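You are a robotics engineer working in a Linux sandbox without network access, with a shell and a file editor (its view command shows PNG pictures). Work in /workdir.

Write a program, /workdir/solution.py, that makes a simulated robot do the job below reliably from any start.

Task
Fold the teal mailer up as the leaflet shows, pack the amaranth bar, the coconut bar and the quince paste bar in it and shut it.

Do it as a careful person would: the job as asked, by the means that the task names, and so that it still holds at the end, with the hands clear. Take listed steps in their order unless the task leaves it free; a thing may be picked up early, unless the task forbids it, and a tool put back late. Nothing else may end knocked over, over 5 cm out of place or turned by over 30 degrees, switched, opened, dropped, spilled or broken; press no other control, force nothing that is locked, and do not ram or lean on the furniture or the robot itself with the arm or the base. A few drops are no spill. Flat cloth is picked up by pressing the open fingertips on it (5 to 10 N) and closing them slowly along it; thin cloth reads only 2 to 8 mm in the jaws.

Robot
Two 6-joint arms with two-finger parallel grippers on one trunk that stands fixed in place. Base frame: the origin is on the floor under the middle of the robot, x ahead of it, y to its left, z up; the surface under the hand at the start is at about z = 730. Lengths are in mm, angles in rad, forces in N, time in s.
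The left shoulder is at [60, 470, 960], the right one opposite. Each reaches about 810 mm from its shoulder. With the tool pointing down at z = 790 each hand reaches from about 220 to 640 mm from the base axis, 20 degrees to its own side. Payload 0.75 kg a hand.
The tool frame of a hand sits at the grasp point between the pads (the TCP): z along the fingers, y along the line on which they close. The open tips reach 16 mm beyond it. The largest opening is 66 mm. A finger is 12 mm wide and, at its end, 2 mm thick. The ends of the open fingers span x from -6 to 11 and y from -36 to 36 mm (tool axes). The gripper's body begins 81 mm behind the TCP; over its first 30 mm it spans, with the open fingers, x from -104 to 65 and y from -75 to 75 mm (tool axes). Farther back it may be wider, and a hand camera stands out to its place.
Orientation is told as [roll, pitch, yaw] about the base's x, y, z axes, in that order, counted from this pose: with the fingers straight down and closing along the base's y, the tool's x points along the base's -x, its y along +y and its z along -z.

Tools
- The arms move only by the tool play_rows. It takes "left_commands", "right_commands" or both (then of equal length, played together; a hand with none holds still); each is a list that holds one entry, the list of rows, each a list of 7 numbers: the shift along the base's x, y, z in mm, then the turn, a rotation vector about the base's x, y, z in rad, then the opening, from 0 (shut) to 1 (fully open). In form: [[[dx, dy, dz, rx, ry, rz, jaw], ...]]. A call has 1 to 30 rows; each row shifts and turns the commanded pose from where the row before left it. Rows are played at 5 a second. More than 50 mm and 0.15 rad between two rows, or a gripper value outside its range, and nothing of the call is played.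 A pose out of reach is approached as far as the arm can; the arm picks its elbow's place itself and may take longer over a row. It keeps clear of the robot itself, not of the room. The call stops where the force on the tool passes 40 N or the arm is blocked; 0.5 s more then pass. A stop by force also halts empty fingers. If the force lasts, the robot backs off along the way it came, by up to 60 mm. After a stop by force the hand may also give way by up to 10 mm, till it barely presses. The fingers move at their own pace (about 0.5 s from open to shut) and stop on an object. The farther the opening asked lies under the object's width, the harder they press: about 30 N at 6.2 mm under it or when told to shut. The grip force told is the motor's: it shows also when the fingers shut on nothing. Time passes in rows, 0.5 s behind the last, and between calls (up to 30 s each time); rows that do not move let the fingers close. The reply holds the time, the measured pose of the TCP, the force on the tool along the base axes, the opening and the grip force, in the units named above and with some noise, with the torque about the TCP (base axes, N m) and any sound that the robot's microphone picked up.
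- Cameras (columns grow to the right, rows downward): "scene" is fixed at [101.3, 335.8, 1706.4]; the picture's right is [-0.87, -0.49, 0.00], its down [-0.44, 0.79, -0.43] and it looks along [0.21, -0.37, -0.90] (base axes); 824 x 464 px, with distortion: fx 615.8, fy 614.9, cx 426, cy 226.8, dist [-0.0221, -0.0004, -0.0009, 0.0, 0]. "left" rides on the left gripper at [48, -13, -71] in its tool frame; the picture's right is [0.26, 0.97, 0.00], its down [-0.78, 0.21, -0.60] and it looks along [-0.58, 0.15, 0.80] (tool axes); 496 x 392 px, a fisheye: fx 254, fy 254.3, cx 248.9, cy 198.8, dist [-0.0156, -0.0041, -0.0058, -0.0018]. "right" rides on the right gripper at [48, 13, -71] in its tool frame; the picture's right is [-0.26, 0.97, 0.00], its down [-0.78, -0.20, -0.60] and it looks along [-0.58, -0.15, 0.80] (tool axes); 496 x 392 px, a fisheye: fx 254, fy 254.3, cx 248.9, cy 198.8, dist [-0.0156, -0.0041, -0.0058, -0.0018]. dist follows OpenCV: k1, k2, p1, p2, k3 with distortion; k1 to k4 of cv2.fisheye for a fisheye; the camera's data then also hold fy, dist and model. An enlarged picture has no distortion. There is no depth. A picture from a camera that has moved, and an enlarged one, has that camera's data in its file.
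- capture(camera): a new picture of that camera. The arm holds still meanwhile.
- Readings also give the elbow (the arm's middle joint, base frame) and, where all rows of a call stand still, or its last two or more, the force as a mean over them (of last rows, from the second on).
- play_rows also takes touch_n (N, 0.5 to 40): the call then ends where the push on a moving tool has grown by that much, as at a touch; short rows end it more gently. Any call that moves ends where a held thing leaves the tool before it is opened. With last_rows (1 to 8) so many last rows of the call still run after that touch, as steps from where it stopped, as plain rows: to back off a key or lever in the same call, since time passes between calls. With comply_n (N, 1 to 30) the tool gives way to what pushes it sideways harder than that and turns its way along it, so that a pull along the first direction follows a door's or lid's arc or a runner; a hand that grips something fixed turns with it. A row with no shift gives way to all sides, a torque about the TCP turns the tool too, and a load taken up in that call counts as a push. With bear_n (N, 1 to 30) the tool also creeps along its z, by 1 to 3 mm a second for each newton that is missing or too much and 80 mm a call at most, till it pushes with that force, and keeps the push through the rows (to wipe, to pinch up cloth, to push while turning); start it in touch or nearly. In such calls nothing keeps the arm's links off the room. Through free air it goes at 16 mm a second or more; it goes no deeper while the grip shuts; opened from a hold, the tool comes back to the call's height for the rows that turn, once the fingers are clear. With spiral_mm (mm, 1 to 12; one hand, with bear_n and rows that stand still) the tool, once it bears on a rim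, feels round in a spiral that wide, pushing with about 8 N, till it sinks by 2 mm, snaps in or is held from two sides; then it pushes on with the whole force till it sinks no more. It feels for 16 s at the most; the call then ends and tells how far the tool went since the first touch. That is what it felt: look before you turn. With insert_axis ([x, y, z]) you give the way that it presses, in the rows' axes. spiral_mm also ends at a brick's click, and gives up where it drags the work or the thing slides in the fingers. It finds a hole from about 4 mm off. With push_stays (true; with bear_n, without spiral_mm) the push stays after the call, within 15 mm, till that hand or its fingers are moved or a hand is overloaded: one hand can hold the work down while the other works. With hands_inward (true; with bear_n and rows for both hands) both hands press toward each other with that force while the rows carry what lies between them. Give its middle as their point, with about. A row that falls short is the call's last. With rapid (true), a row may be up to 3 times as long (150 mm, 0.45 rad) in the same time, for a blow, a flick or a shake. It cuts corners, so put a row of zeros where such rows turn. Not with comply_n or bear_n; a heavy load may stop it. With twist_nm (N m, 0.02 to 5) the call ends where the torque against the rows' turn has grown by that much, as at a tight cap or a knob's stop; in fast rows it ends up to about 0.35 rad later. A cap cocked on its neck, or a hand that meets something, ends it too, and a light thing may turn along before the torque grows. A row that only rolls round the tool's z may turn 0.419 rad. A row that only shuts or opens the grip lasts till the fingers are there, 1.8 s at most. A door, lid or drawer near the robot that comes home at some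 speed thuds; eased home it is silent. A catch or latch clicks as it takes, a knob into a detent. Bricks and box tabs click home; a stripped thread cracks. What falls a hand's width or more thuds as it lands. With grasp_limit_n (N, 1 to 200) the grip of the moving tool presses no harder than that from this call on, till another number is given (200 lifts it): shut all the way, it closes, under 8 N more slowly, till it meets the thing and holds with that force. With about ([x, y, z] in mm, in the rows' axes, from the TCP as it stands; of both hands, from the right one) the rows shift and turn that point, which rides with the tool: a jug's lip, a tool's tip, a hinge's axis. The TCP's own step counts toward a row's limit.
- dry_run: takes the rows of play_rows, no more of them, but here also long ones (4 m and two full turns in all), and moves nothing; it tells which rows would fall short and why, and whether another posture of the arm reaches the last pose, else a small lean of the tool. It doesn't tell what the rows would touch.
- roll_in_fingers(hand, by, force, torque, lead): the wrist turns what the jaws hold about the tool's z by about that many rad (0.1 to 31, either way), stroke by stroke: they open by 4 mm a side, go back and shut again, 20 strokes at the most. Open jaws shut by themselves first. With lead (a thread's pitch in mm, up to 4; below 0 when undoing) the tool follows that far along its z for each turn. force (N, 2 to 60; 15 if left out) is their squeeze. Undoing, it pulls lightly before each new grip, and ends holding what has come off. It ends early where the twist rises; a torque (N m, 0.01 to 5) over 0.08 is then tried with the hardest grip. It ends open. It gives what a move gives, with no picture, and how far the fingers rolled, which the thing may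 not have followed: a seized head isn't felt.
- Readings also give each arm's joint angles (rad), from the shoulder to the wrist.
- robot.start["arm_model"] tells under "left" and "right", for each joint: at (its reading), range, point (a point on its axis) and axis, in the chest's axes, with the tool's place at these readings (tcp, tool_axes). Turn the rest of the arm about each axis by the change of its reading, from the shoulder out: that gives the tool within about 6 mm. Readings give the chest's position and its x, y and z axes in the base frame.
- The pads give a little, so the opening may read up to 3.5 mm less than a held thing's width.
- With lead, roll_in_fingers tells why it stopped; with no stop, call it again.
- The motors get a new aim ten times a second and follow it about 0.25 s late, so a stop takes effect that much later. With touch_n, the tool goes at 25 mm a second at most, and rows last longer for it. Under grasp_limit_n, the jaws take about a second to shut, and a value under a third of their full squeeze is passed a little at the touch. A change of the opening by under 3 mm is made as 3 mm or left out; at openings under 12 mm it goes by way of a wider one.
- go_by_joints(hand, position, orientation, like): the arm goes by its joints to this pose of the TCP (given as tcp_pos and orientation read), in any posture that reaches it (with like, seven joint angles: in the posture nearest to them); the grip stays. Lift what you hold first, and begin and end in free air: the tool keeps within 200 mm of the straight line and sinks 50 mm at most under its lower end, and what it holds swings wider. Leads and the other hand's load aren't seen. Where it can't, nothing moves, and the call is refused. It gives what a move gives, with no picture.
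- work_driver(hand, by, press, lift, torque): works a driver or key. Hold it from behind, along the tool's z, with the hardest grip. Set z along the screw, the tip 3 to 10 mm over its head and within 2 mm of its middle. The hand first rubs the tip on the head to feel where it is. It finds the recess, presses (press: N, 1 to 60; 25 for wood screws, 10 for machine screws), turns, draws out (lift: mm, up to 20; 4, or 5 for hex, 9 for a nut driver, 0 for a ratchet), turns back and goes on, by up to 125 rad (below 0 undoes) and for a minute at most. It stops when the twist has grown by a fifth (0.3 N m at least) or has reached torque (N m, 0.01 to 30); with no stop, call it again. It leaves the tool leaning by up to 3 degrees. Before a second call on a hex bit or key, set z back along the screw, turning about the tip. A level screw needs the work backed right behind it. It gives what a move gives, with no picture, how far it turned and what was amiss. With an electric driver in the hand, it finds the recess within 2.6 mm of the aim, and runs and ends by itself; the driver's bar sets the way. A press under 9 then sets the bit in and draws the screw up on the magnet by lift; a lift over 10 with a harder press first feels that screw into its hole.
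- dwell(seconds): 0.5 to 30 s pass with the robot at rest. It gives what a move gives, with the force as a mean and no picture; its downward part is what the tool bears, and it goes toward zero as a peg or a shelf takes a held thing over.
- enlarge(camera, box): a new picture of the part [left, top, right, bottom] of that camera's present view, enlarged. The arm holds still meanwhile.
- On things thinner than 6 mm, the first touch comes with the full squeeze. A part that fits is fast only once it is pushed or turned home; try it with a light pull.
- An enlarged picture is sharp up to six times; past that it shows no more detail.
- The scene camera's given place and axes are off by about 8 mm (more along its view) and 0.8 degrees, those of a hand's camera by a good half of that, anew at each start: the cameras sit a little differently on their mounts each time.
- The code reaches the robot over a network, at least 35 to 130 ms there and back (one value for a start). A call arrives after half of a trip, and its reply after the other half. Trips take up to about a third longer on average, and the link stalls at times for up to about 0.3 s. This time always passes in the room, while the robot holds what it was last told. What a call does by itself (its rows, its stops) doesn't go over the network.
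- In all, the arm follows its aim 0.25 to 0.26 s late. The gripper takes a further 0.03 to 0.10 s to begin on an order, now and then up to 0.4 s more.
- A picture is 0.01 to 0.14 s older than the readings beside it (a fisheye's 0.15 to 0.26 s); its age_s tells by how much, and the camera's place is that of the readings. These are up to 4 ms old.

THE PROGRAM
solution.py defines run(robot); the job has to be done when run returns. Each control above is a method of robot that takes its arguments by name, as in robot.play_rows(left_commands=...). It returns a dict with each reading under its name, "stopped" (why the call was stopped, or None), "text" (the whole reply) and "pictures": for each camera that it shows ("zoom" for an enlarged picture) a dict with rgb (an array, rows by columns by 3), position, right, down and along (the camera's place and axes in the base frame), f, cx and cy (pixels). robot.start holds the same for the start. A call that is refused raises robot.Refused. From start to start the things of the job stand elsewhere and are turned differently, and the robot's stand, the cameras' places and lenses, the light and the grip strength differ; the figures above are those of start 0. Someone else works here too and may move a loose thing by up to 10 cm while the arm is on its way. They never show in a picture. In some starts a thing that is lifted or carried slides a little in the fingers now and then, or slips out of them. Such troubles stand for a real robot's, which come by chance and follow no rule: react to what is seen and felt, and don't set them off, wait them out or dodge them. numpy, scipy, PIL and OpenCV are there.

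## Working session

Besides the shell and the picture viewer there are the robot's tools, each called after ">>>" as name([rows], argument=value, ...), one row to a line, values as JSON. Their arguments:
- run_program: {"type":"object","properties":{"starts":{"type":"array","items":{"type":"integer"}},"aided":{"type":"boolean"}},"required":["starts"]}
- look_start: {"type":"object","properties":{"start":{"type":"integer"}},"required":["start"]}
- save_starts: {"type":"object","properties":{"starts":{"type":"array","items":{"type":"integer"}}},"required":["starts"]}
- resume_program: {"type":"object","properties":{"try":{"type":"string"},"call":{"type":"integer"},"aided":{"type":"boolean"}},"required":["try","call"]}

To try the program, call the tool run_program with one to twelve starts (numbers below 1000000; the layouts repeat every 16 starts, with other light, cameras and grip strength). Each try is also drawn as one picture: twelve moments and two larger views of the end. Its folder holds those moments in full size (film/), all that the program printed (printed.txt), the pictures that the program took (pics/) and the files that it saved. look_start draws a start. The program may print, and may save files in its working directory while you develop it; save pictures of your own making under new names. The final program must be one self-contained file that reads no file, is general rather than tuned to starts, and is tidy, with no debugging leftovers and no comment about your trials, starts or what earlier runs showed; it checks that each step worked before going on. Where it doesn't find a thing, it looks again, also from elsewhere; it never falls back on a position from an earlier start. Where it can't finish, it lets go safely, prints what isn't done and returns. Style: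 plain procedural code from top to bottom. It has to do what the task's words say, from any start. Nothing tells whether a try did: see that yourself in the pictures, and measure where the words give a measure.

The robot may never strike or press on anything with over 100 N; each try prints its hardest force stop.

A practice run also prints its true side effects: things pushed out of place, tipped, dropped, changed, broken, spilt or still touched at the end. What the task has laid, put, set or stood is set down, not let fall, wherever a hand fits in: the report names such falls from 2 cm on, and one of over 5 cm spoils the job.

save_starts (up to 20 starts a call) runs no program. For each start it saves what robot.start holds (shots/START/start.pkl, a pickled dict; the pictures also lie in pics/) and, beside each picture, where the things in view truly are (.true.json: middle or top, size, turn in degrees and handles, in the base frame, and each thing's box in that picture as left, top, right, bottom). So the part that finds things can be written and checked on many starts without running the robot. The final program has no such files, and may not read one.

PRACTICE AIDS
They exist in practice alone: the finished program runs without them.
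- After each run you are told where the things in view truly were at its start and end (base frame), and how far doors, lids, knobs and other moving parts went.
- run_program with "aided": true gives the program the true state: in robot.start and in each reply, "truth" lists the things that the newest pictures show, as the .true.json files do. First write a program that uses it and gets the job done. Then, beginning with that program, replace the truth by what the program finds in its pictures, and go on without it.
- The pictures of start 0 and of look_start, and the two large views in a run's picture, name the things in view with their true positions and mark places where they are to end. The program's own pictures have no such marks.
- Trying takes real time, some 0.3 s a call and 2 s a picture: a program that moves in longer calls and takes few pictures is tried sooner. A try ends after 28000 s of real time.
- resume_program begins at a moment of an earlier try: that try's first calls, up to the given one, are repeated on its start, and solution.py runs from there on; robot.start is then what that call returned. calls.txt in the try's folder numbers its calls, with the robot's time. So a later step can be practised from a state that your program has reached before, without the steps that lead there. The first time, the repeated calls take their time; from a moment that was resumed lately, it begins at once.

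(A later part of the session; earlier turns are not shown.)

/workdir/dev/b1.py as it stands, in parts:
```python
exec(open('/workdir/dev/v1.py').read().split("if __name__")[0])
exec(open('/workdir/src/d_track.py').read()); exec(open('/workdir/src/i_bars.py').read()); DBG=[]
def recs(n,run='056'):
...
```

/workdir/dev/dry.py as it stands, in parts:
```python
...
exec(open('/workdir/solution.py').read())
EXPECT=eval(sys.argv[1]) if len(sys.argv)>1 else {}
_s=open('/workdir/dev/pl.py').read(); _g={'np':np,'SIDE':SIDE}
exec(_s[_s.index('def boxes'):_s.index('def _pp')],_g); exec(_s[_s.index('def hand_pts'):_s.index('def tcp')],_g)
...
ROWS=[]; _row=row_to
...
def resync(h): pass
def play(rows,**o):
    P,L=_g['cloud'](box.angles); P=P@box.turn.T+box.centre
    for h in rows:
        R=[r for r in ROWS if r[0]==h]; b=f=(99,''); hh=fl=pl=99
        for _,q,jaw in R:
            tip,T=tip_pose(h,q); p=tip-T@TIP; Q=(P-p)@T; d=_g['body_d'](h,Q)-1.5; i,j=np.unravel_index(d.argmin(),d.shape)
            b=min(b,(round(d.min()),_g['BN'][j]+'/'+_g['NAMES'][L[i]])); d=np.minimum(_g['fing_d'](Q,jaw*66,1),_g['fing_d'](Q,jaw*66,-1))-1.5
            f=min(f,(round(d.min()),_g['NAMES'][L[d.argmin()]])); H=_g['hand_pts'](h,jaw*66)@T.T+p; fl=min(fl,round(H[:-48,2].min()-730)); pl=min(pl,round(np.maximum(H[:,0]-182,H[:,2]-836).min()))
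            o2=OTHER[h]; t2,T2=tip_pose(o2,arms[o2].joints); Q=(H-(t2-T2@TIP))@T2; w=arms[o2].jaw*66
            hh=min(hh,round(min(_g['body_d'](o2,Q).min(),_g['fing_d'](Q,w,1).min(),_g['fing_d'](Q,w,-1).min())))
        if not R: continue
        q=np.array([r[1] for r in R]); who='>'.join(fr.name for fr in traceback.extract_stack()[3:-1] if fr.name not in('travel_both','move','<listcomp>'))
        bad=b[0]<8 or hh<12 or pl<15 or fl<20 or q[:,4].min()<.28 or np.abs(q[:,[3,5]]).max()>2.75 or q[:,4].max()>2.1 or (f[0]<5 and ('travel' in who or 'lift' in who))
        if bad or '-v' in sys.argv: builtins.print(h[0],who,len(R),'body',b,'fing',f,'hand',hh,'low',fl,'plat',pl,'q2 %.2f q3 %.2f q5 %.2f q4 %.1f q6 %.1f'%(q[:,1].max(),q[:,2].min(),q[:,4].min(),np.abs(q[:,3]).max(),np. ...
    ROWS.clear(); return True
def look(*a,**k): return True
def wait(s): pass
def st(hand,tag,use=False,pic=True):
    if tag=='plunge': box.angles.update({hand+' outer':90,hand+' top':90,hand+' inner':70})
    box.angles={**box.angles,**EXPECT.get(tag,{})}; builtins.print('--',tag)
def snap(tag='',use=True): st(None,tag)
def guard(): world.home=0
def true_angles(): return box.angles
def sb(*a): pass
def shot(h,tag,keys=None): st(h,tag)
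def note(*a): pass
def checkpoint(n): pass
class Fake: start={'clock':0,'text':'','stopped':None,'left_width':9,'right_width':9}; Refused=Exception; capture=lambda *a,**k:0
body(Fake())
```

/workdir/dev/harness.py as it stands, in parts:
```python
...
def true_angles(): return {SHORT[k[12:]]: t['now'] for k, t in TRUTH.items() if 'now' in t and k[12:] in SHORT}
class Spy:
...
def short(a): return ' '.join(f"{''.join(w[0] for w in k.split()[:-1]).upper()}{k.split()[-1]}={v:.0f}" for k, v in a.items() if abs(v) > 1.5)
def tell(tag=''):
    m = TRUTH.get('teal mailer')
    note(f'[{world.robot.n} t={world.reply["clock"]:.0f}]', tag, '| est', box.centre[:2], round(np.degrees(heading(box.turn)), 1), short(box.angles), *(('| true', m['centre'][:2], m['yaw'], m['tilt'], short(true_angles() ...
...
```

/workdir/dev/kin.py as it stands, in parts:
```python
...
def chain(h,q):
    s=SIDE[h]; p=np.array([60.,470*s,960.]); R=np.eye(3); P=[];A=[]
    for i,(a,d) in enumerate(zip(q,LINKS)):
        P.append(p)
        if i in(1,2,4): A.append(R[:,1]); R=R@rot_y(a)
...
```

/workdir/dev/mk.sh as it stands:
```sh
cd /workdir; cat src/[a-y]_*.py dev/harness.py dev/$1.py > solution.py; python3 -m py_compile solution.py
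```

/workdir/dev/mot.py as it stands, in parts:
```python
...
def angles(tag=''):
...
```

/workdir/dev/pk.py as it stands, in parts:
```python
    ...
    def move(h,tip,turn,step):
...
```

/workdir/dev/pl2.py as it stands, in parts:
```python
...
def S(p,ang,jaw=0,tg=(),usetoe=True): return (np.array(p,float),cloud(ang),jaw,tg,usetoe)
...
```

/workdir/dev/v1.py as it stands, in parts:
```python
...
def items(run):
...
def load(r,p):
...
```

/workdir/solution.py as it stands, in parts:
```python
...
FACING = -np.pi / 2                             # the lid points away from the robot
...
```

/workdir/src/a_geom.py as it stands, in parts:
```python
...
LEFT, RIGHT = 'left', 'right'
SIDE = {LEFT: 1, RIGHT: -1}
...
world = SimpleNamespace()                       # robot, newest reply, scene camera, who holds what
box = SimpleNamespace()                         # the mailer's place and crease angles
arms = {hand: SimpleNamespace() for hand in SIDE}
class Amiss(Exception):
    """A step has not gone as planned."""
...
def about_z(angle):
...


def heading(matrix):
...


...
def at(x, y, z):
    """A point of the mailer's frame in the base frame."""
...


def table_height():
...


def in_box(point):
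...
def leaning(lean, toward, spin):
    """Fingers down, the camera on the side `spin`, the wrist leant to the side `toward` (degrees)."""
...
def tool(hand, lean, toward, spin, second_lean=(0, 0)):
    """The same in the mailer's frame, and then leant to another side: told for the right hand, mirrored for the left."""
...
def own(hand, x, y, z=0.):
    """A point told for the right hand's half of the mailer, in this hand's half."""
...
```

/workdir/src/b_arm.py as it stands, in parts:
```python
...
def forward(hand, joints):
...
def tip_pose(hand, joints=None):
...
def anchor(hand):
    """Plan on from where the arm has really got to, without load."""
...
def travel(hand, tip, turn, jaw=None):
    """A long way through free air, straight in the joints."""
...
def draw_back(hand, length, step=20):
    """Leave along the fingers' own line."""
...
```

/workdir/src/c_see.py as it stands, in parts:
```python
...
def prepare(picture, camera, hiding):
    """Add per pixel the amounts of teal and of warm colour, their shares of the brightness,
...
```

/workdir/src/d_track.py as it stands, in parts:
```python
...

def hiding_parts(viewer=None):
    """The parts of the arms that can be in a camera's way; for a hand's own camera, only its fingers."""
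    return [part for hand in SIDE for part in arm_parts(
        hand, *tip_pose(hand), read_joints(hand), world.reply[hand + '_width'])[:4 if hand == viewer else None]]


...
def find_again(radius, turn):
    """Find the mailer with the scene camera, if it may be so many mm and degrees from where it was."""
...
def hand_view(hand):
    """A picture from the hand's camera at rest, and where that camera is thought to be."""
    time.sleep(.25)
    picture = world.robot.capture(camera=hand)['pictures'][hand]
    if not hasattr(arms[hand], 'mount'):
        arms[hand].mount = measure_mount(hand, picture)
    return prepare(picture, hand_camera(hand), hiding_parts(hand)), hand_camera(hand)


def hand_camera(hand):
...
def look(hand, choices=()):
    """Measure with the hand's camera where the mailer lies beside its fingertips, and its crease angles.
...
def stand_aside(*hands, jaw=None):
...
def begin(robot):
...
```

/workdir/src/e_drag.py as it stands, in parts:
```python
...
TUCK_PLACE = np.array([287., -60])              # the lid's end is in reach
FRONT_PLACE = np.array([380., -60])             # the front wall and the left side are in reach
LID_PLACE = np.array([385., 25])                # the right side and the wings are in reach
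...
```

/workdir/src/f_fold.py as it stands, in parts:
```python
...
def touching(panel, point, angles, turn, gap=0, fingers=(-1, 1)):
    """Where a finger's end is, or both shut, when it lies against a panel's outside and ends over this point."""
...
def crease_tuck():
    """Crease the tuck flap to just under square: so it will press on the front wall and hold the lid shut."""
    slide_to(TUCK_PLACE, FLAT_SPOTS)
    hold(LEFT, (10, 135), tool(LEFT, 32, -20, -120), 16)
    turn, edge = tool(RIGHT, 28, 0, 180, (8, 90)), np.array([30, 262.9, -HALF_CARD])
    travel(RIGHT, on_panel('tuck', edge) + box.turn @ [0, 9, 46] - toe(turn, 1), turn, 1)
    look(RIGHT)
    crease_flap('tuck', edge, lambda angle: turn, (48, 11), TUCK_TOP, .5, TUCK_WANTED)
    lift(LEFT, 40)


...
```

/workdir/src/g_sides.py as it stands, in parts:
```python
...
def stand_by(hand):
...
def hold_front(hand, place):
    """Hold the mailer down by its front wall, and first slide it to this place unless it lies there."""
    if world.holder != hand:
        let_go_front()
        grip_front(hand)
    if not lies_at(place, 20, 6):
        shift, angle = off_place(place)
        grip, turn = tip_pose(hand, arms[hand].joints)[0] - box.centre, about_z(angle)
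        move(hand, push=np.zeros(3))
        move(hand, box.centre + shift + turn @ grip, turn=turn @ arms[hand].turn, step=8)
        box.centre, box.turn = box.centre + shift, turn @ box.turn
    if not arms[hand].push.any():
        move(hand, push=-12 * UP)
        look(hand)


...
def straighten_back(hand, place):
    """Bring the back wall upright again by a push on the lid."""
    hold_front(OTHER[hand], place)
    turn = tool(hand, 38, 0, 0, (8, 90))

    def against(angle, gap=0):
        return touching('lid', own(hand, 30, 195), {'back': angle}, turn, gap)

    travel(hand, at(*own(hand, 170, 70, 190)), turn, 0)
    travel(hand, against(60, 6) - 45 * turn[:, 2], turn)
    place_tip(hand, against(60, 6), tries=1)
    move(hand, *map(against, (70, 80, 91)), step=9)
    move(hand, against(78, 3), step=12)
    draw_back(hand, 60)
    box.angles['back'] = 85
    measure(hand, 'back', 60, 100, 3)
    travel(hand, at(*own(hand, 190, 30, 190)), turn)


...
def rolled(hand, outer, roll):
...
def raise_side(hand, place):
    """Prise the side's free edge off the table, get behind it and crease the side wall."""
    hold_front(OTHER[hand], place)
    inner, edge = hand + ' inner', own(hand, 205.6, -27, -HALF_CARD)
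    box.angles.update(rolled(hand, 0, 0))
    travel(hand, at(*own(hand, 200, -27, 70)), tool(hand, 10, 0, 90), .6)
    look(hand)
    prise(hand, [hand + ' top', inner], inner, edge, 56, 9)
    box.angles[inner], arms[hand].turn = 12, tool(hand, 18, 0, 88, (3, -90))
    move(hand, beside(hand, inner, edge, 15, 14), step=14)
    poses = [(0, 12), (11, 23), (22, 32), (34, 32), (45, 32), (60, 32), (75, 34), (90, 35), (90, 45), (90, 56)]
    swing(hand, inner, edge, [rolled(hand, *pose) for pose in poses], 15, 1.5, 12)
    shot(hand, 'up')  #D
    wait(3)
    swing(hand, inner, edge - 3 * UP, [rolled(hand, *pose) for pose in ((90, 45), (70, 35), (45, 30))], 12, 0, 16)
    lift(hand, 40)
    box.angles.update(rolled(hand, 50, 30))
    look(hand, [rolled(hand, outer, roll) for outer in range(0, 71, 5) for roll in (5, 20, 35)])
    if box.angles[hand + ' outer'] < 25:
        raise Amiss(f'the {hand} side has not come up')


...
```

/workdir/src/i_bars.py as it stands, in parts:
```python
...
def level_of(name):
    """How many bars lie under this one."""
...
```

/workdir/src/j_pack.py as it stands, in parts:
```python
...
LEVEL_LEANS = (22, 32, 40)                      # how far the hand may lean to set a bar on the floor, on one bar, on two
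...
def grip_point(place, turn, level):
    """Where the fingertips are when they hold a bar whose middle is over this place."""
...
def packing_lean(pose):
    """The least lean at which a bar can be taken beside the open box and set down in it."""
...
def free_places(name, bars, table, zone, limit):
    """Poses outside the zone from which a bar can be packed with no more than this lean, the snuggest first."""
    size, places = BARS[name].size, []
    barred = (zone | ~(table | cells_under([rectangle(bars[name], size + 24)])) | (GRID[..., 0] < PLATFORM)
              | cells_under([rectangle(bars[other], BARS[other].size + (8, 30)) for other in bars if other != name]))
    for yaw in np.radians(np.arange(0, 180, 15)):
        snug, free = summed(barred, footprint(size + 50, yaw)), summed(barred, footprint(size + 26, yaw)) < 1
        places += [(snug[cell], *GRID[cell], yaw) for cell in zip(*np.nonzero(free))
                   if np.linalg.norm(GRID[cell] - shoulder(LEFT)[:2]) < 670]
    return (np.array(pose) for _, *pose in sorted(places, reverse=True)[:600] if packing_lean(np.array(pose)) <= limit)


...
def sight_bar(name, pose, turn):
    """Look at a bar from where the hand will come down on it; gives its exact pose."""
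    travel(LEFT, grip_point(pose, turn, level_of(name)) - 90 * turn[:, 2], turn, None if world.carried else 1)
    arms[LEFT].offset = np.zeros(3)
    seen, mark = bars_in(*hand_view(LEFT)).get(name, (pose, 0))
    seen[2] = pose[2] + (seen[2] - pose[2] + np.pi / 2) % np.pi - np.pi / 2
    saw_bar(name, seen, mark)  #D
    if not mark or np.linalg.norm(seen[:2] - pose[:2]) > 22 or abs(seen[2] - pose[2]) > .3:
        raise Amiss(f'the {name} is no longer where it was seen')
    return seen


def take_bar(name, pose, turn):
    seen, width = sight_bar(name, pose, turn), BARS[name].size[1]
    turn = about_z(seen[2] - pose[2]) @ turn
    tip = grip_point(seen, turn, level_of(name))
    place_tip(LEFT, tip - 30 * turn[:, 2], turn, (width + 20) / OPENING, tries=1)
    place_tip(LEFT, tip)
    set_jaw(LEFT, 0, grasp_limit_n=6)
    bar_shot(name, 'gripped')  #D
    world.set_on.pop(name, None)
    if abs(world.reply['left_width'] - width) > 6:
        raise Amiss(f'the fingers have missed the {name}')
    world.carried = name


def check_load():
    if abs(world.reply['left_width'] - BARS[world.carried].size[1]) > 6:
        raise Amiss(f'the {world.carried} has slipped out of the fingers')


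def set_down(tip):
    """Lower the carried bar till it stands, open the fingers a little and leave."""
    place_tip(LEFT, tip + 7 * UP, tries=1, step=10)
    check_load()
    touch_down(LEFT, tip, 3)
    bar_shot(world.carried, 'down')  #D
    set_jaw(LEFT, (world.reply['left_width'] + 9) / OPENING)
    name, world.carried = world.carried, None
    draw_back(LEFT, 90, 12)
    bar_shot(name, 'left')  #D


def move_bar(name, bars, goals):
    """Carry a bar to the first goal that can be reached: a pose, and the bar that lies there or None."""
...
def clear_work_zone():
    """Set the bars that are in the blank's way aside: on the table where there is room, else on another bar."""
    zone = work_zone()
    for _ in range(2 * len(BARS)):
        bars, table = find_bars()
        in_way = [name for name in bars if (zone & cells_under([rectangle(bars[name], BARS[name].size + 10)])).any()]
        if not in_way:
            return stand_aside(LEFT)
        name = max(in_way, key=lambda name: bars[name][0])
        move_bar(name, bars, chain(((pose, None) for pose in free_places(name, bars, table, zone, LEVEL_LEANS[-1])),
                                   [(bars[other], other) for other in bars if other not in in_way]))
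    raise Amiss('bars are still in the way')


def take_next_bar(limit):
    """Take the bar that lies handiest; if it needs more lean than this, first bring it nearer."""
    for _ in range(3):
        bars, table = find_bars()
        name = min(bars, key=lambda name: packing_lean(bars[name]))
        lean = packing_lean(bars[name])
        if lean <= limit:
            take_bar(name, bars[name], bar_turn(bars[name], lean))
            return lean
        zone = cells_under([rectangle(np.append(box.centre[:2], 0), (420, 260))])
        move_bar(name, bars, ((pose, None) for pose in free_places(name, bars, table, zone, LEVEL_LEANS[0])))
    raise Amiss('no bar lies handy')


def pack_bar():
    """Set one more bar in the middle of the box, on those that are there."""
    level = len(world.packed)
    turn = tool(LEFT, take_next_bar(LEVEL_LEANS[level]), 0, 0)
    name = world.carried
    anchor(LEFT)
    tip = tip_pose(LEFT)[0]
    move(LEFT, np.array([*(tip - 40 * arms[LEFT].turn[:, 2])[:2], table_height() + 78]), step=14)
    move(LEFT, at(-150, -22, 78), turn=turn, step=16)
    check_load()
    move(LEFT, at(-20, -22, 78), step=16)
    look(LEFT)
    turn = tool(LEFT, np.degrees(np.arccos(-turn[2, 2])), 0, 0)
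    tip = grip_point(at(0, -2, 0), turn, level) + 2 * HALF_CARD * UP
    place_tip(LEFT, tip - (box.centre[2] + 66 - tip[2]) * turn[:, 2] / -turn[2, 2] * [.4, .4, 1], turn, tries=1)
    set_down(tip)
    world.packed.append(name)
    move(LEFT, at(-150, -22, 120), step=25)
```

```bash
cd /workdir; python3 - <<'E'
def sub(f,a,b):
    s=open(f).read(); assert a in s,(f,a); open(f,'w').write(s.replace(a,b,1))
f='src/j_pack.py'
sub(f,'''        move_bar(name, bars, chain(((pose, None) for pose in free_places(name, bars, table, zone, LEVEL_LEANS[-1])),
                                   [(bars[other], other) for other in bars if other not in in_way]))''','''        move_bar(name, bars, chain(free_places(name, bars, table, zone, LEVEL_LEANS[0]),
                                   [(bars[other], other) for other in bars if other not in in_way],
                                   free_places(name, bars, table, zone, LEVEL_LEANS[-1])))''')
sub(f,"((pose, None) for pose in free_places(name, bars, table, zone, LEVEL_LEANS[0])))\n    raise","free_places(name, bars, table, zone, LEVEL_LEANS[0]))\n    raise")
sub(f,"    return (np.array(pose) for _, *pose in sorted(places, reverse=True)[:600] if packing_lean(np.array(pose)) <= limit)","""    for _, *pose in sorted(places, reverse=True)[:600]:
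        if packing_lean(np.array(pose)) <= limit:
            yield np.array(pose), None""")
sub(f,"Poses outside the zone from","Goals outside the zone from")
sub(f,'''    world.set_on.pop(name, None)
    if abs(world.reply['left_width'] - width) > 6:
        raise Amiss(f'the fingers have missed the {name}')
    world.carried = name


def check_load():
    if abs(world.reply['left_width'] - BARS[world.carried].size[1]) > 6:
        raise Amiss(f'the {world.carried} has slipped out of the fingers')
''','''    world.carried, world.taken_at = name, (tip, turn)
    check_load()


def holds_bar():
    return abs(world.reply['left_width'] - BARS[world.carried].size[1]) < 6


def check_load():
    if not holds_bar():
        raise Amiss(f'the {world.carried} is not in the fingers')
''')
sub(f,'''    set_down(tip)
    if under:''','''    set_down(tip)
    world.set_on.pop(name, None)
    if under:''')
sub(f,'''    world.packed.append(name)
''','''    world.set_on.pop(name, None)
    world.packed.append(name)
''')
f='src/g_sides.py'
sub(f,'''    box.angles.update(rolled(hand, 0, 0))
    travel(hand, at(*own(hand, 200, -27, 70)), tool(hand, 10, 0, 90), .6)
    look(hand)
''','''    travel(hand, at(*own(hand, 200, -27, 70)), tool(hand, 10, 0, 90), .6)
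    look(hand)
''')
f='src/d_track.py'
sub(f,"def hiding_parts(viewer=None):","def hiding_parts(viewer=None):")
sub(f,"    return prepare(picture, hand_camera(hand), hiding_parts(hand)), hand_camera(hand)","""    hiding = hiding_parts(hand)
    if hand == LEFT and world.carried:
        tip, turn = tip_pose(hand)
        level = about_z(heading(turn))
        hiding.append(tip + np.array([(x, y, z) for x in (-54, 54) for y in (-21, 21) for z in (-8, 15)]) @ level.T)
    return prepare(picture, hand_camera(hand), hiding), hand_camera(hand)""")
sub('src/j_pack.py',"turn, None if world.carried else 1)","turn, 1)")
E
cat > src/k_main.py <<'E'


# ---------------------------------------------------------------- the job

STEPS = [('find the mailer', survey),
         ('make room on the table', clear_work_zone),
         ('crease the tuck flap', crease_tuck),
         ('lift the lid off the table', lift_back),
         ('raise the front', raise_front),
         ('raise the back', raise_back),
         ('fold the right back ear', fold_ear, RIGHT, 'back'),
         ('fold the right front ear', fold_ear, RIGHT, 'front'),
         ('fold the left back ear', fold_ear, LEFT, 'back'),
         ('fold the left front ear', fold_ear, LEFT, 'front'),
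         ('set the back upright', straighten_back, LEFT, FRONT_PLACE),
         ('raise the left side', raise_side, LEFT, FRONT_PLACE),
         ('roll the left side over', roll_side, LEFT, FRONT_PLACE),
         ('raise the right side', raise_side, RIGHT, LID_PLACE),
         ('roll the right side over', roll_side, RIGHT, LID_PLACE),
         ('fold the right wing', fold_wing, RIGHT),
         ('fold the left wing', fold_wing, LEFT),
         ('open the lid wide', open_lid),
         ('pack the first bar', pack_bar),
         ('pack the second bar', pack_bar),
         ('pack the third bar', pack_bar),
         ('shut the lid', shut_lid)]


def clear_hands():
    """Let go of everything, a bar where it was taken, and bring both hands out of the way."""
    for hand in SIDE:
        resync(hand)
    if world.carried and holds_bar():
        tip, turn = world.taken_at
        move(LEFT, np.array([*tip_pose(LEFT)[0][:2], table_height() + 78]))
        move(LEFT, np.array([*tip[:2], table_height() + 78]), turn=turn, step=16)
        set_down(tip)
    world.set_on.pop(world.carried, None)
    if world.holder:
        set_jaw(world.holder, .4)
    world.holder = world.carried = None
    for hand in SIDE:
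        if tip_pose(hand)[0][2] < table_height() + 150:
            draw_back(hand, 100)
        if np.linalg.norm(in_box(tip_pose(hand)[0])[:2]) < 200:
            stand_by(hand)
    stand_aside()


def attempt(goal, step, *details):
    """Do a step; if something is amiss, clear the hands, find the mailer anew and try again."""
    for _ in range(4):
        try:
            step(*details)
            return True
        except (Amiss, world.robot.Refused) as trouble:
            print(f'{goal}: {trouble}')
            amiss(goal, trouble)  #D
            clear_hands()
            find_again(130, 30)
    return False


def run(robot):
    begin(robot)
    done = 0
    try:
        while done < len(STEPS) and attempt(*STEPS[done]):
            done += 1
    except (Amiss, robot.Refused) as trouble:
        print(trouble)
    if done < len(STEPS):
        print('Not done:', '; '.join(goal for goal, *_ in STEPS[done:]))
E
python3 - <<'E'
s=open('/workdir/dev/harness.py').read()
s=s[:s.index('def tell')]+'''def brief(a): return ' '.join(f"{''.join(w[0] for w in k.split()[:-1]).upper()}{k.split()[-1]}={v:.0f}" for k, v in a.items())
def where():
    m = TRUTH.get('teal mailer'); return f"({m['centre'][0]:.0f},{m['centre'][1]:.0f},{m['yaw']:.0f},t{m['tilt']})" if m else ''
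def changed(keys=()):
    a, told = true_angles(), vars(world).setdefault('told', {}); c = {k: v for k, v in a.items() if abs(v - told.get(k, 0)) > 1.5 or k in keys}; told.update(c); return brief(c)
def stamp(): return f'[{world.robot.n} t={world.reply["clock"]:.0f}]'
def tell(tag=''): note(stamp(), tag, f'est ({box.centre[0]:.0f},{box.centre[1]:.0f},{np.degrees(heading(box.turn)):.0f})', where(), changed())
def looked(hand, fitting, share, moved, angles):
    a = true_angles(); note(stamp(), ' look', hand[0], fitting, round(share, 2), np.round(moved).astype(int), where(), changed(), '| err', brief({k: angles.get(k, 0) - v for k, v in a.items() if abs(angles.get(k, 0) - v) > 5}))
SHOTS = True
def shot(hand, tag, keys=()):
    if SHOTS: time.sleep(.2); world.robot.capture(camera=hand)
    note(stamp(), ' ', tag, changed(keys), where(), 'tip', np.round(in_box(tip_pose(hand)[0])).astype(int), 'miss', np.round((tip_pose(hand)[0] - tip_pose(hand, arms[hand].joints)[0]) @ box.turn).astype(int), 'F', np.round(np.array(world.reply[hand + '_ft_force']) @ box.turn).astype(int), 'w', world.reply[hand + '_width'])
def bar_true(name):
    t = TRUTH.get(name); return f"true {[round(v) for v in t['centre']]} {t['yaw']:.0f} t{t['tilt']}" if t else ''
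def saw_bar(name, seen, mark): note(stamp(), ' saw', name[:3], np.round(seen[:2]), round(np.degrees(seen[2])), round(mark, 2), bar_true(name))
def bar_shot(name, tag):
    if SHOTS: time.sleep(.2); world.robot.capture(camera=LEFT)
    note(stamp(), ' ', name[:3], tag, bar_true(name), 'tip', np.round(tip_pose(LEFT)[0]), 'w', world.reply['left_width'], 'g', world.reply['left_gripper_force'], where(), changed())
class Halt(Exception): pass
MAXAMISS = 99
def amiss(goal, trouble):
    note(stamp(), 'AMISS', goal, '|', str(trouble)[:150], '| at', [f.name for f in traceback.extract_tb(trouble.__traceback__)][1:4]); world.amisses = vars(world).get('amisses', 0) + 1
    if world.amisses > MAXAMISS: raise Halt()
def checkpoint(name):
    w = {k: v for k, v in vars(world).items() if k not in ('robot', 'reply', 'amisses')}
    pickle.dump(dict(world=w, box=vars(box), arms={h: vars(a) for h, a in arms.items()}, n=world.robot.n, truth=TRUTH), open(name + '.pkl', 'wb')); note('CHECKPOINT', name, 'after call', world.robot.n, 'clock', world.reply['clock'])
def resume(robot, path):
    d = pickle.load(open('/workdir/runs/' + path + '.pkl', 'rb')); TRUTH.update(d['truth'])
    vars(world).update(d['world']); vars(box).update(d['box'])
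    for h in arms: vars(arms[h]).update(d['arms'][h])
    world.robot, world.reply = robot, robot.start; robot.n = d['n']
def steps(first=0, last=99):
    for i, step in list(enumerate(STEPS))[first:last + 1]:
        note('STEP', i, step[0])
        if not attempt(*step): return note('FAILED', i)
        checkpoint(f's{i + 1}')
    note('END', stamp(), where(), short(true_angles()))
def run(robot):
    try: body(Spy(robot))
    except Halt: note('HALTED')
    except Exception: note(traceback.format_exc())
    finally: pickle.dump(REC, open('rec.pkl', 'wb'))
import os
START = int(os.getcwd().split('start')[-1].split('_')[0])
def cheat():
    m = TRUTH['teal mailer']; box.centre = np.array([*m['centre'][:2], box.centre[2]]); box.turn = about_z(np.radians(m['yaw'])); box.angles = {k: v for k, v in true_angles().items() if abs(v) > 1.5}
'''
open('/workdir/dev/harness.py','w').write(s)
s=open('/workdir/dev/dry.py').read()
s=s[:s.index("def look(*a")]+'''def look(*a,**k): return True
def wait(s): pass
def note(*a): pass
def sb(*a): pass
def bar_shot(*a): pass
def checkpoint(n): pass
def shot(h,tag,keys=None):
    if tag=='plunge': box.angles.update({h+' outer':90,h+' top':90,h+' inner':70})
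def set_jaw(h,j,**k):
    arms[h].jaw=j
    if h==LEFT and world.holder!=h and j==0: world.reply['left_width']=34; arms[h].jaw=.52
    elif j==0: world.reply[h+'_width']=2.5
def slide_to(p,spots): box.centre=np.array([*p,731.5]); box.turn=about_z(FACING)
def survey(): pass
def clear_work_zone(): pass
BARPOSE={'amaranth bar':np.array([480,130,1.5]),'coconut bar':np.array([440,200,0.]),'quince paste bar':np.array([610,130,2.4])}
def find_bars():
    travel(LEFT, np.array([440, 220, 990.]), leaning(0, 0, 90), 1); return {k:v for k,v in BARPOSE.items() if k not in world.packed},None
def sight_bar(name,pose,turn): travel(LEFT, grip_point(pose, turn, level_of(name)) - 90 * turn[:, 2], turn, 1); return pose
def command_outright(h,q): arms[h].joints=arms[h].aim=q; arms[h].command=forward(h,q); anchor(h)
class Fake: start={'clock':0,'text':'','stopped':None,'left_width':9,'right_width':9,'pictures':{'scene':dict(right=[1,0,0],down=[0,1,0],along=[0,0,1],position=[0,0,0])}}; Refused=Exception; capture=lambda *a,**k:0
begin(Fake())
for i,(goal,step,*a) in list(enumerate(STEPS))[2:]:
    builtins.print('==',i,goal); step(*a)
'''
open('/workdir/dev/dry.py','w').write(s)
E
cat > dev/g1.py <<'E'
TUCK_TOP, TUCK_WANTED, LID_BACK = 140, 82, -88
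MAXAMISS = 3
def body(robot):
    begin(robot); steps(0, 5)
E
sh dev/mk.sh g1; python3 dev/dry.py | cut -c1-200; python3 dev/pk.py
```

```text
== 2 crease the tuck flap
== 3 lift the lid off the table
== 4 raise the front
r prise>toe_to_edge>place_tip 3 body (87, 'cube/right front ear') fing (8, 'front') hand 67 low 83 plat 11 q2 0.53 q3 1.94 q5 0.46 q4 0.3 q6 0.3
r prise>toe_to_edge>touch_down 3 body (79, 'cube/right front ear') fing (6, 'front') hand 65 low 75 plat 11 q2 0.55 q3 1.94 q5 0.44 q4 0.4 q6 0.2
r prise>toe_to_edge 6 body (77, 'cube/right front ear') fing (-2, 'front') hand 59 low 75 plat 11 q2 0.55 q3 1.92 q5 0.44 q4 0.4 q6 0.2
r toe_to_edge>place_tip 3 body (87, 'cube/right front ear') fing (8, 'front') hand 66 low 83 plat 11 q2 0.53 q3 1.93 q5 0.46 q4 0.3 q6 0.3
r toe_to_edge>touch_down 3 body (79, 'cube/right front ear') fing (6, 'front') hand 65 low 75 plat 11 q2 0.55 q3 1.94 q5 0.44 q4 0.4 q6 0.2
r toe_to_edge 5 body (77, 'cube/right front ear') fing (-2, 'front') hand 59 low 75 plat 11 q2 0.55 q3 1.92 q5 0.44 q4 0.4 q6 0.2
== 5 raise the back
== 6 fold the right back ear
r  18 body (5, 'rail/right wing') fing (-5, 'right back ear') hand 81 low 35 plat 82 q2 0.64 q3 2.04 q5 0.36 q4 2.2 q6 2.2
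== 7 fold the right front ear
== 8 fold the left back ear
l  18 body (5, 'rail/left wing') fing (-5, 'left back ear') hand 81 low 35 plat 82 q2 0.75 q3 1.66 q5 0.16 q4 2.3 q6 2.0
l  6 body (11, 'housing/left wing') fing (12, 'left wing') hand 87 low 55 plat 83 q2 0.71 q3 1.70 q5 0.16 q4 2.2 q6 2.0
l  4 body (47, 'housing/left wing') fing (36, 'left back ear') hand 99 low 67 plat 83 q2 0.60 q3 1.92 q5 0.24 q4 2.2 q6 2.0
== 9 fold the left front ear
== 10 set the back upright
0  q(8)>609,244,180 c(0)>320,248,180 [] | a(14) c(14) q(14) 0.4s
1  a(8)>559,105,143 c(8)>560,104,143 ['a/q', 'c/a'] | c(14) a(14) q(14) 0.4s
2  a(0)>536,176,90 c(0)>472,176,90 [] | a(14) c(14) q(25)>318,124,177 q(14) 0.8s
3  c(0)>469,162,97 ['c/a'] | c(14) a(14) q(14) 0.2s
4  a(0)>464,200,180 c(0)>488,136,180 [] | a(14) c(14) q(14) 1.0s
5  c(24)>635,162,123 ['c/a'] | q(14) c(22) a(22) 0.2s
6  [] | a(14) c(14) q(14) 0.0s
7  a(0)>524,208,-180 c(0)>484,124,135 [] | a(14) c(14) q(14) 0.4s
8  q(16)>521,179,88 a(16)>592,175,90 c(0)>456,172,90 [] | a(14) c(14) q(14) 0.7s
9  a(17)>485,152,178 c(0)>485,152,178 ['c/a'] | c(14) a(14) q(41)>331,124,174 q(14) 0.6s
10  a(8)>521,148,180 c(0)>521,148,180 ['c/a'] | c(14) a(14) q(35)>318,125,171 q(14) 0.7s
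11  c(0)>468,200,180 [] | a(14) c(14) q(26) 0.2s
12  a(8)>601,200,-180 [] | a(14) c(14) q(14) 0.5s
13  a(0)>552,192,-180 q(0)>448,192,180 c(0)>504,128,180 [] | a(14) c(14) q(14) 0.7s
14  a(16)>598,139,160 c(16)>599,138,160 ['a/q', 'c/a'] | c(14) a(14) q(14) 0.4s
15  [] | a(14) c(14) q(14) 0.0sTraceback (most recent call last):
  File "/workdir/dev/dry.py", line 54, in <module>
    builtins.print('==',i,goal); step(*a)
                                 ~~~~^^^^
  File "<string>", line 1215, in straighten_back
  File "<string>", line 361, in place_tip
  File "<string>", line 339, in move
  File "<string>", line 307, in rows_to
  File "<string>", line 244, in joints_for
Amiss: a place is out of the left arm's reach
```

```bash
cd /workdir; grep -h "S2\|front done" runs/02[89]_start15/log.txt runs/030_start15/log.txt | cut -c1-200; python3 - <<'E'
def sub(f,a,b):
    s=open(f).read(); assert a in s,(f,a); open(f,'w').write(s.replace(a,b,1))
f='/workdir/dev/dry.py'
s=open(f).read()
s=s[:s.index('begin(Fake())')]+'''P0={k:globals()[k] for k in ('TUCK_PLACE','FRONT_PLACE','LID_PLACE','PACK_PLACE')}
OUT={}; _print=builtins.print
def lies_at(p,near,sq): return np.linalg.norm(p+OFF[:2]-box.centre[:2])<1
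def off_place(p): return np.append(p+OFF[:2]-box.centre[:2],0),FACING+np.radians(OFF[2])-heading(box.turn)
def slide_to(p,spots): box.centre=np.array([*p+OFF[:2],731.5]); box.turn=about_z(FACING+np.radians(OFF[2]))
for OFF in map(np.array,[(0,0,0)]+([] if '-1' in sys.argv else [(10,-8,4),(10,8,-4),(-10,8,4),(-10,-8,-4)])):
    begin(Fake())
    for i,(goal,step,*a) in list(enumerate(STEPS))[2:]:
        CUR=(i,goal); ROWS.clear()
        try: step(*a)
        except Amiss as e:
            _print('!!',i,goal,OFF,e,[f.name+':'+str(f.lineno) for f in traceback.extract_tb(e.__traceback__)][1:3]); break
only=[int(x) for x in sys.argv[1:] if x.isdigit()]
for (cur,h,who),v in sorted(OUT.items(),key=lambda kv:kv[0][0]):
    b,f=min(x[0] for x in v),min(x[1] for x in v); hh,fl,pl,q5=(min(x[k] for x in v) for k in (2,3,4,5)); q2,q46=(max(x[k] for x in v) for k in (6,7))
    bad=b[0]<8 or hh<12 or pl<8 or fl<20 or q5<.25 or q46>2.75 or (f[0]<5 and any(w in who for w in('travel','lift','stand','draw')))
    if cur[0] in only or (bad and not only): _print(cur[0],h[0],who,'body',b,'fing',f,'hand',hh,'low',fl,'plat',pl,'q2 %.2f q5 %.2f q46 %.1f'%(q2,q5,q46))
'''
s=s.replace("EXPECT=eval(sys.argv[1]) if len(sys.argv)>1 else {}\n","")
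i=s.index("        bad=b[0]<8"); j=s.index("    ROWS.clear(); return True")
s=s[:i]+"        OUT.setdefault((CUR,h,who),[]).append((b,f,hh,fl,pl,q[:,4].min(),q[:,1].max(),np.abs(q[:,[3,5]]).max()))\n"+s[j:]
s=s.replace("who='>'.join(fr.name for fr in traceback.extract_stack()[3:-1] if fr.name not in('travel_both','move','<listcomp>'))","S=traceback.extract_stack(); who=f'L{S[1].lineno} '+'>'.join(fr.name for fr in S[2:-1] if fr.name not in('travel_both','<listcomp>'))")
open(f,'w').write(s)
f='/workdir/src/g_sides.py'
sub(f,"turn = tool(hand, 38, 0, 0, (8, 90))\n\n    def against(angle, gap=0):\n        return touching('lid', own(hand, 30, 195)","turn = tool(hand, 48, 0, 0, (4, 90))\n\n    def against(angle, gap=0):\n        return touching('lid', own(hand, 38, 195)")
sub(f,"if not lies_at(place, 20, 6):","if not lies_at(place, 14, 5):")
sub('/workdir/src/e_drag.py',"FRONT_PLACE = np.array([380., -60])","FRONT_PLACE = np.array([378., -58])")
E
sh dev/mk.sh g1; python3 dev/dry.py | cut -c1-200
```

```text
[112 t=170] S2 (256) | est [378.3 -60.8] -91.8 back=27 tuck=103 | true [378.0, -59.0] -91.0 0 back=27 tuck=103
[137 t=207] front done (175) | est [384.7 -58.1] -89.4 back=25 tuck=103 front=92 LFear=-43 RFear=-43 | true [384.0, -56.0] -89.0 0 back=25 tuck=103 front=92 LFear=-43 RFear=-43
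[137 t=236] front done (134) | est [376.9 -56.2] -90.0 back=25 tuck=103 front=82 | true [377.0, -54.0] -90.0 0 back=25 tuck=103 front=82
!! 21 shut the lid [0 0 0] a place is out of the right arm's reach ['shut_lid:1407', 'travel:379']
!! 21 shut the lid [10 -8  4] a place is out of the right arm's reach ['shut_lid:1399', 'place_tip:361']
!! 21 shut the lid [10  8 -4] a place is out of the right arm's reach ['shut_lid:1407', 'travel:379']
!! 21 shut the lid [-10   8   4] a place is out of the right arm's reach ['shut_lid:1407', 'travel:379']
!! 21 shut the lid [-10  -8  -4] a place is out of the right arm's reach ['shut_lid:1407', 'travel:379']
3 l L1071 hold>place_tip>move body (61, 'housing/left inner') fing (6, 'floor') hand 99 low 64 plat 5 q2 0.75 q5 0.40 q46 1.9
3 l L1071 hold>touch_down body (55, 'housing/left inner') fing (0, 'floor') hand 99 low 58 plat 3 q2 0.78 q5 0.40 q46 1.9
3 l L1088 lift>move body (71, 'housing/left back ear') fing (17, 'floor') hand 64 low 75 plat 4 q2 0.74 q5 0.43 q46 2.0
4 r L1102 crease_flap>prise>toe_to_edge>place_tip>move body (87, 'cube/right front ear') fing (8, 'front') hand 67 low 83 plat 1 q2 0.57 q5 0.42 q46 0.4
4 r L1102 crease_flap>prise>toe_to_edge>touch_down body (79, 'cube/right front ear') fing (6, 'front') hand 65 low 75 plat -4 q2 0.59 q5 0.40 q46 0.4
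4 r L1102 crease_flap>prise>toe_to_edge body (77, 'cube/right front ear') fing (-2, 'front') hand 59 low 75 plat -4 q2 0.59 q5 0.40 q46 0.4
4 r L1102 crease_flap>prise body (80, 'cube/right front ear') fing (0, 'front') hand 53 low 79 plat 4 q2 0.58 q5 0.42 q46 0.5
4 r L1102 crease_flap>toe_to_edge>place_tip>move body (87, 'cube/right front ear') fing (8, 'front') hand 66 low 83 plat 1 q2 0.57 q5 0.42 q46 0.4
4 r L1102 crease_flap>toe_to_edge>touch_down body (79, 'cube/right front ear') fing (6, 'front') hand 65 low 75 plat -4 q2 0.59 q5 0.40 q46 0.4
4 r L1102 crease_flap>toe_to_edge body (77, 'cube/right front ear') fing (-2, 'front') hand 59 low 75 plat -4 q2 0.59 q5 0.40 q46 0.4
4 r L1102 crease_flap>swing body (78, 'cube/right front ear') fing (-1, 'front') hand 27 low 76 plat 5 q2 0.60 q5 0.41 q46 0.6
6 r L1193 move body (5, 'rail/right wing') fing (-5, 'right back ear') hand 81 low 35 plat 64 q2 0.67 q5 0.31 q46 2.5
8 l L1192 place_tip>move body (19, 'rail/left wing') fing (2, 'left back ear') hand 99 low 34 plat 97 q2 0.79 q5 0.25 q46 2.3
8 l L1193 move body (5, 'rail/left wing') fing (-5, 'left back ear') hand 81 low 35 plat 64 q2 0.78 q5 0.09 q46 2.7
8 l L1196 move body (11, 'housing/left wing') fing (12, 'left wing') hand 87 low 55 plat 67 q2 0.72 q5 0.10 q46 2.7
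8 l L1197 draw_back>move body (47, 'housing/left wing') fing (36, 'left back ear') hand 99 low 67 plat 73 q2 0.62 q5 0.19 q46 2.7
9 l L1190 travel body (99, '') fing (36, 'left front ear') hand 99 low 87 plat 17 q2 0.43 q5 0.25 q46 2.5
11 l L1242 move body (61, 'rail/left wing') fing (4, 'left inner') hand 99 low 70 plat 20 q2 0.57 q5 0.35 q46 2.9
11 l L1244 swing body (15, 'cube/tuck') fing (-2, 'left inner') hand 40 low 70 plat 21 q2 0.74 q5 0.36 q46 2.9
12 l L1270 travel body (84, 'rail/tuck') fing (19, 'left inner') hand 99 low 99 plat 84 q2 0.40 q5 0.58 q46 2.9
12 l L1272 place_tip>move body (41, 'rail/left inner') fing (39, 'left inner') hand 99 low 96 plat 30 q2 0.52 q5 0.43 q46 2.9
12 l L1273  body (30, 'rail/tuck') fing (-6, 'left inner') hand 89 low 99 plat 31 q2 0.57 q5 0.45 q46 2.9
13 r L1242 move body (61, 'rail/right wing') fing (4, 'right inner') hand 99 low 70 plat 26 q2 0.54 q5 0.34 q46 3.0
13 r L1244 swing body (15, 'cube/tuck') fing (-2, 'right inner') hand 40 low 70 plat 27 q2 0.66 q5 0.34 q46 3.0
14 r L1270 travel body (84, 'rail/tuck') fing (21, 'right inner') hand 99 low 99 plat 84 q2 0.36 q5 0.58 q46 3.0
14 r L1272 place_tip>move body (41, 'rail/right inner') fing (39, 'right inner') hand 99 low 96 plat 37 q2 0.49 q5 0.42 q46 3.1
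14 r L1273  body (30, 'rail/tuck') fing (-6, 'right inner') hand 89 low 99 plat 38 q2 0.51 q5 0.44 q46 3.0
15 r L1339  body (4, 'cube/right wing') fing (-5, 'right wing') hand 99 low 62 plat 58 q2 1.05 q5 0.59 q46 2.7
16 r L1325 hold_front>grip_front>place_tip>move body (2, 'rail/right wing') fing (8, 'right top') hand 99 low 65 plat 49 q2 0.63 q5 0.33 q46 1.6
16 r L1325 hold_front>move body (2, 'rail/right wing') fing (-1, 'front') hand 99 low 65 plat 52 q2 0.63 q5 0.33 q46 1.6
16 l L1339  body (4, 'cube/left wing') fing (-4, 'left wing') hand 99 low 62 plat 58 q2 0.98 q5 0.68 q46 2.6
17 l L1365 draw_back>move body (74, 'rail/lid') fing (-3, 'left wing') hand 99 low 99 plat 96 q2 0.57 q5 0.86 q46 2.5
21 r L1399 place_tip>move body (-9, 'rail/lid') fing (14, 'lid') hand 99 low 64 plat 99 q2 1.18 q5 0.97 q46 1.5
21 r L1400 move body (-7, 'rail/right wing') fing (-11, 'tuck') hand 99 low 71 plat 99 q2 1.15 q5 0.70 q46 1.5
```

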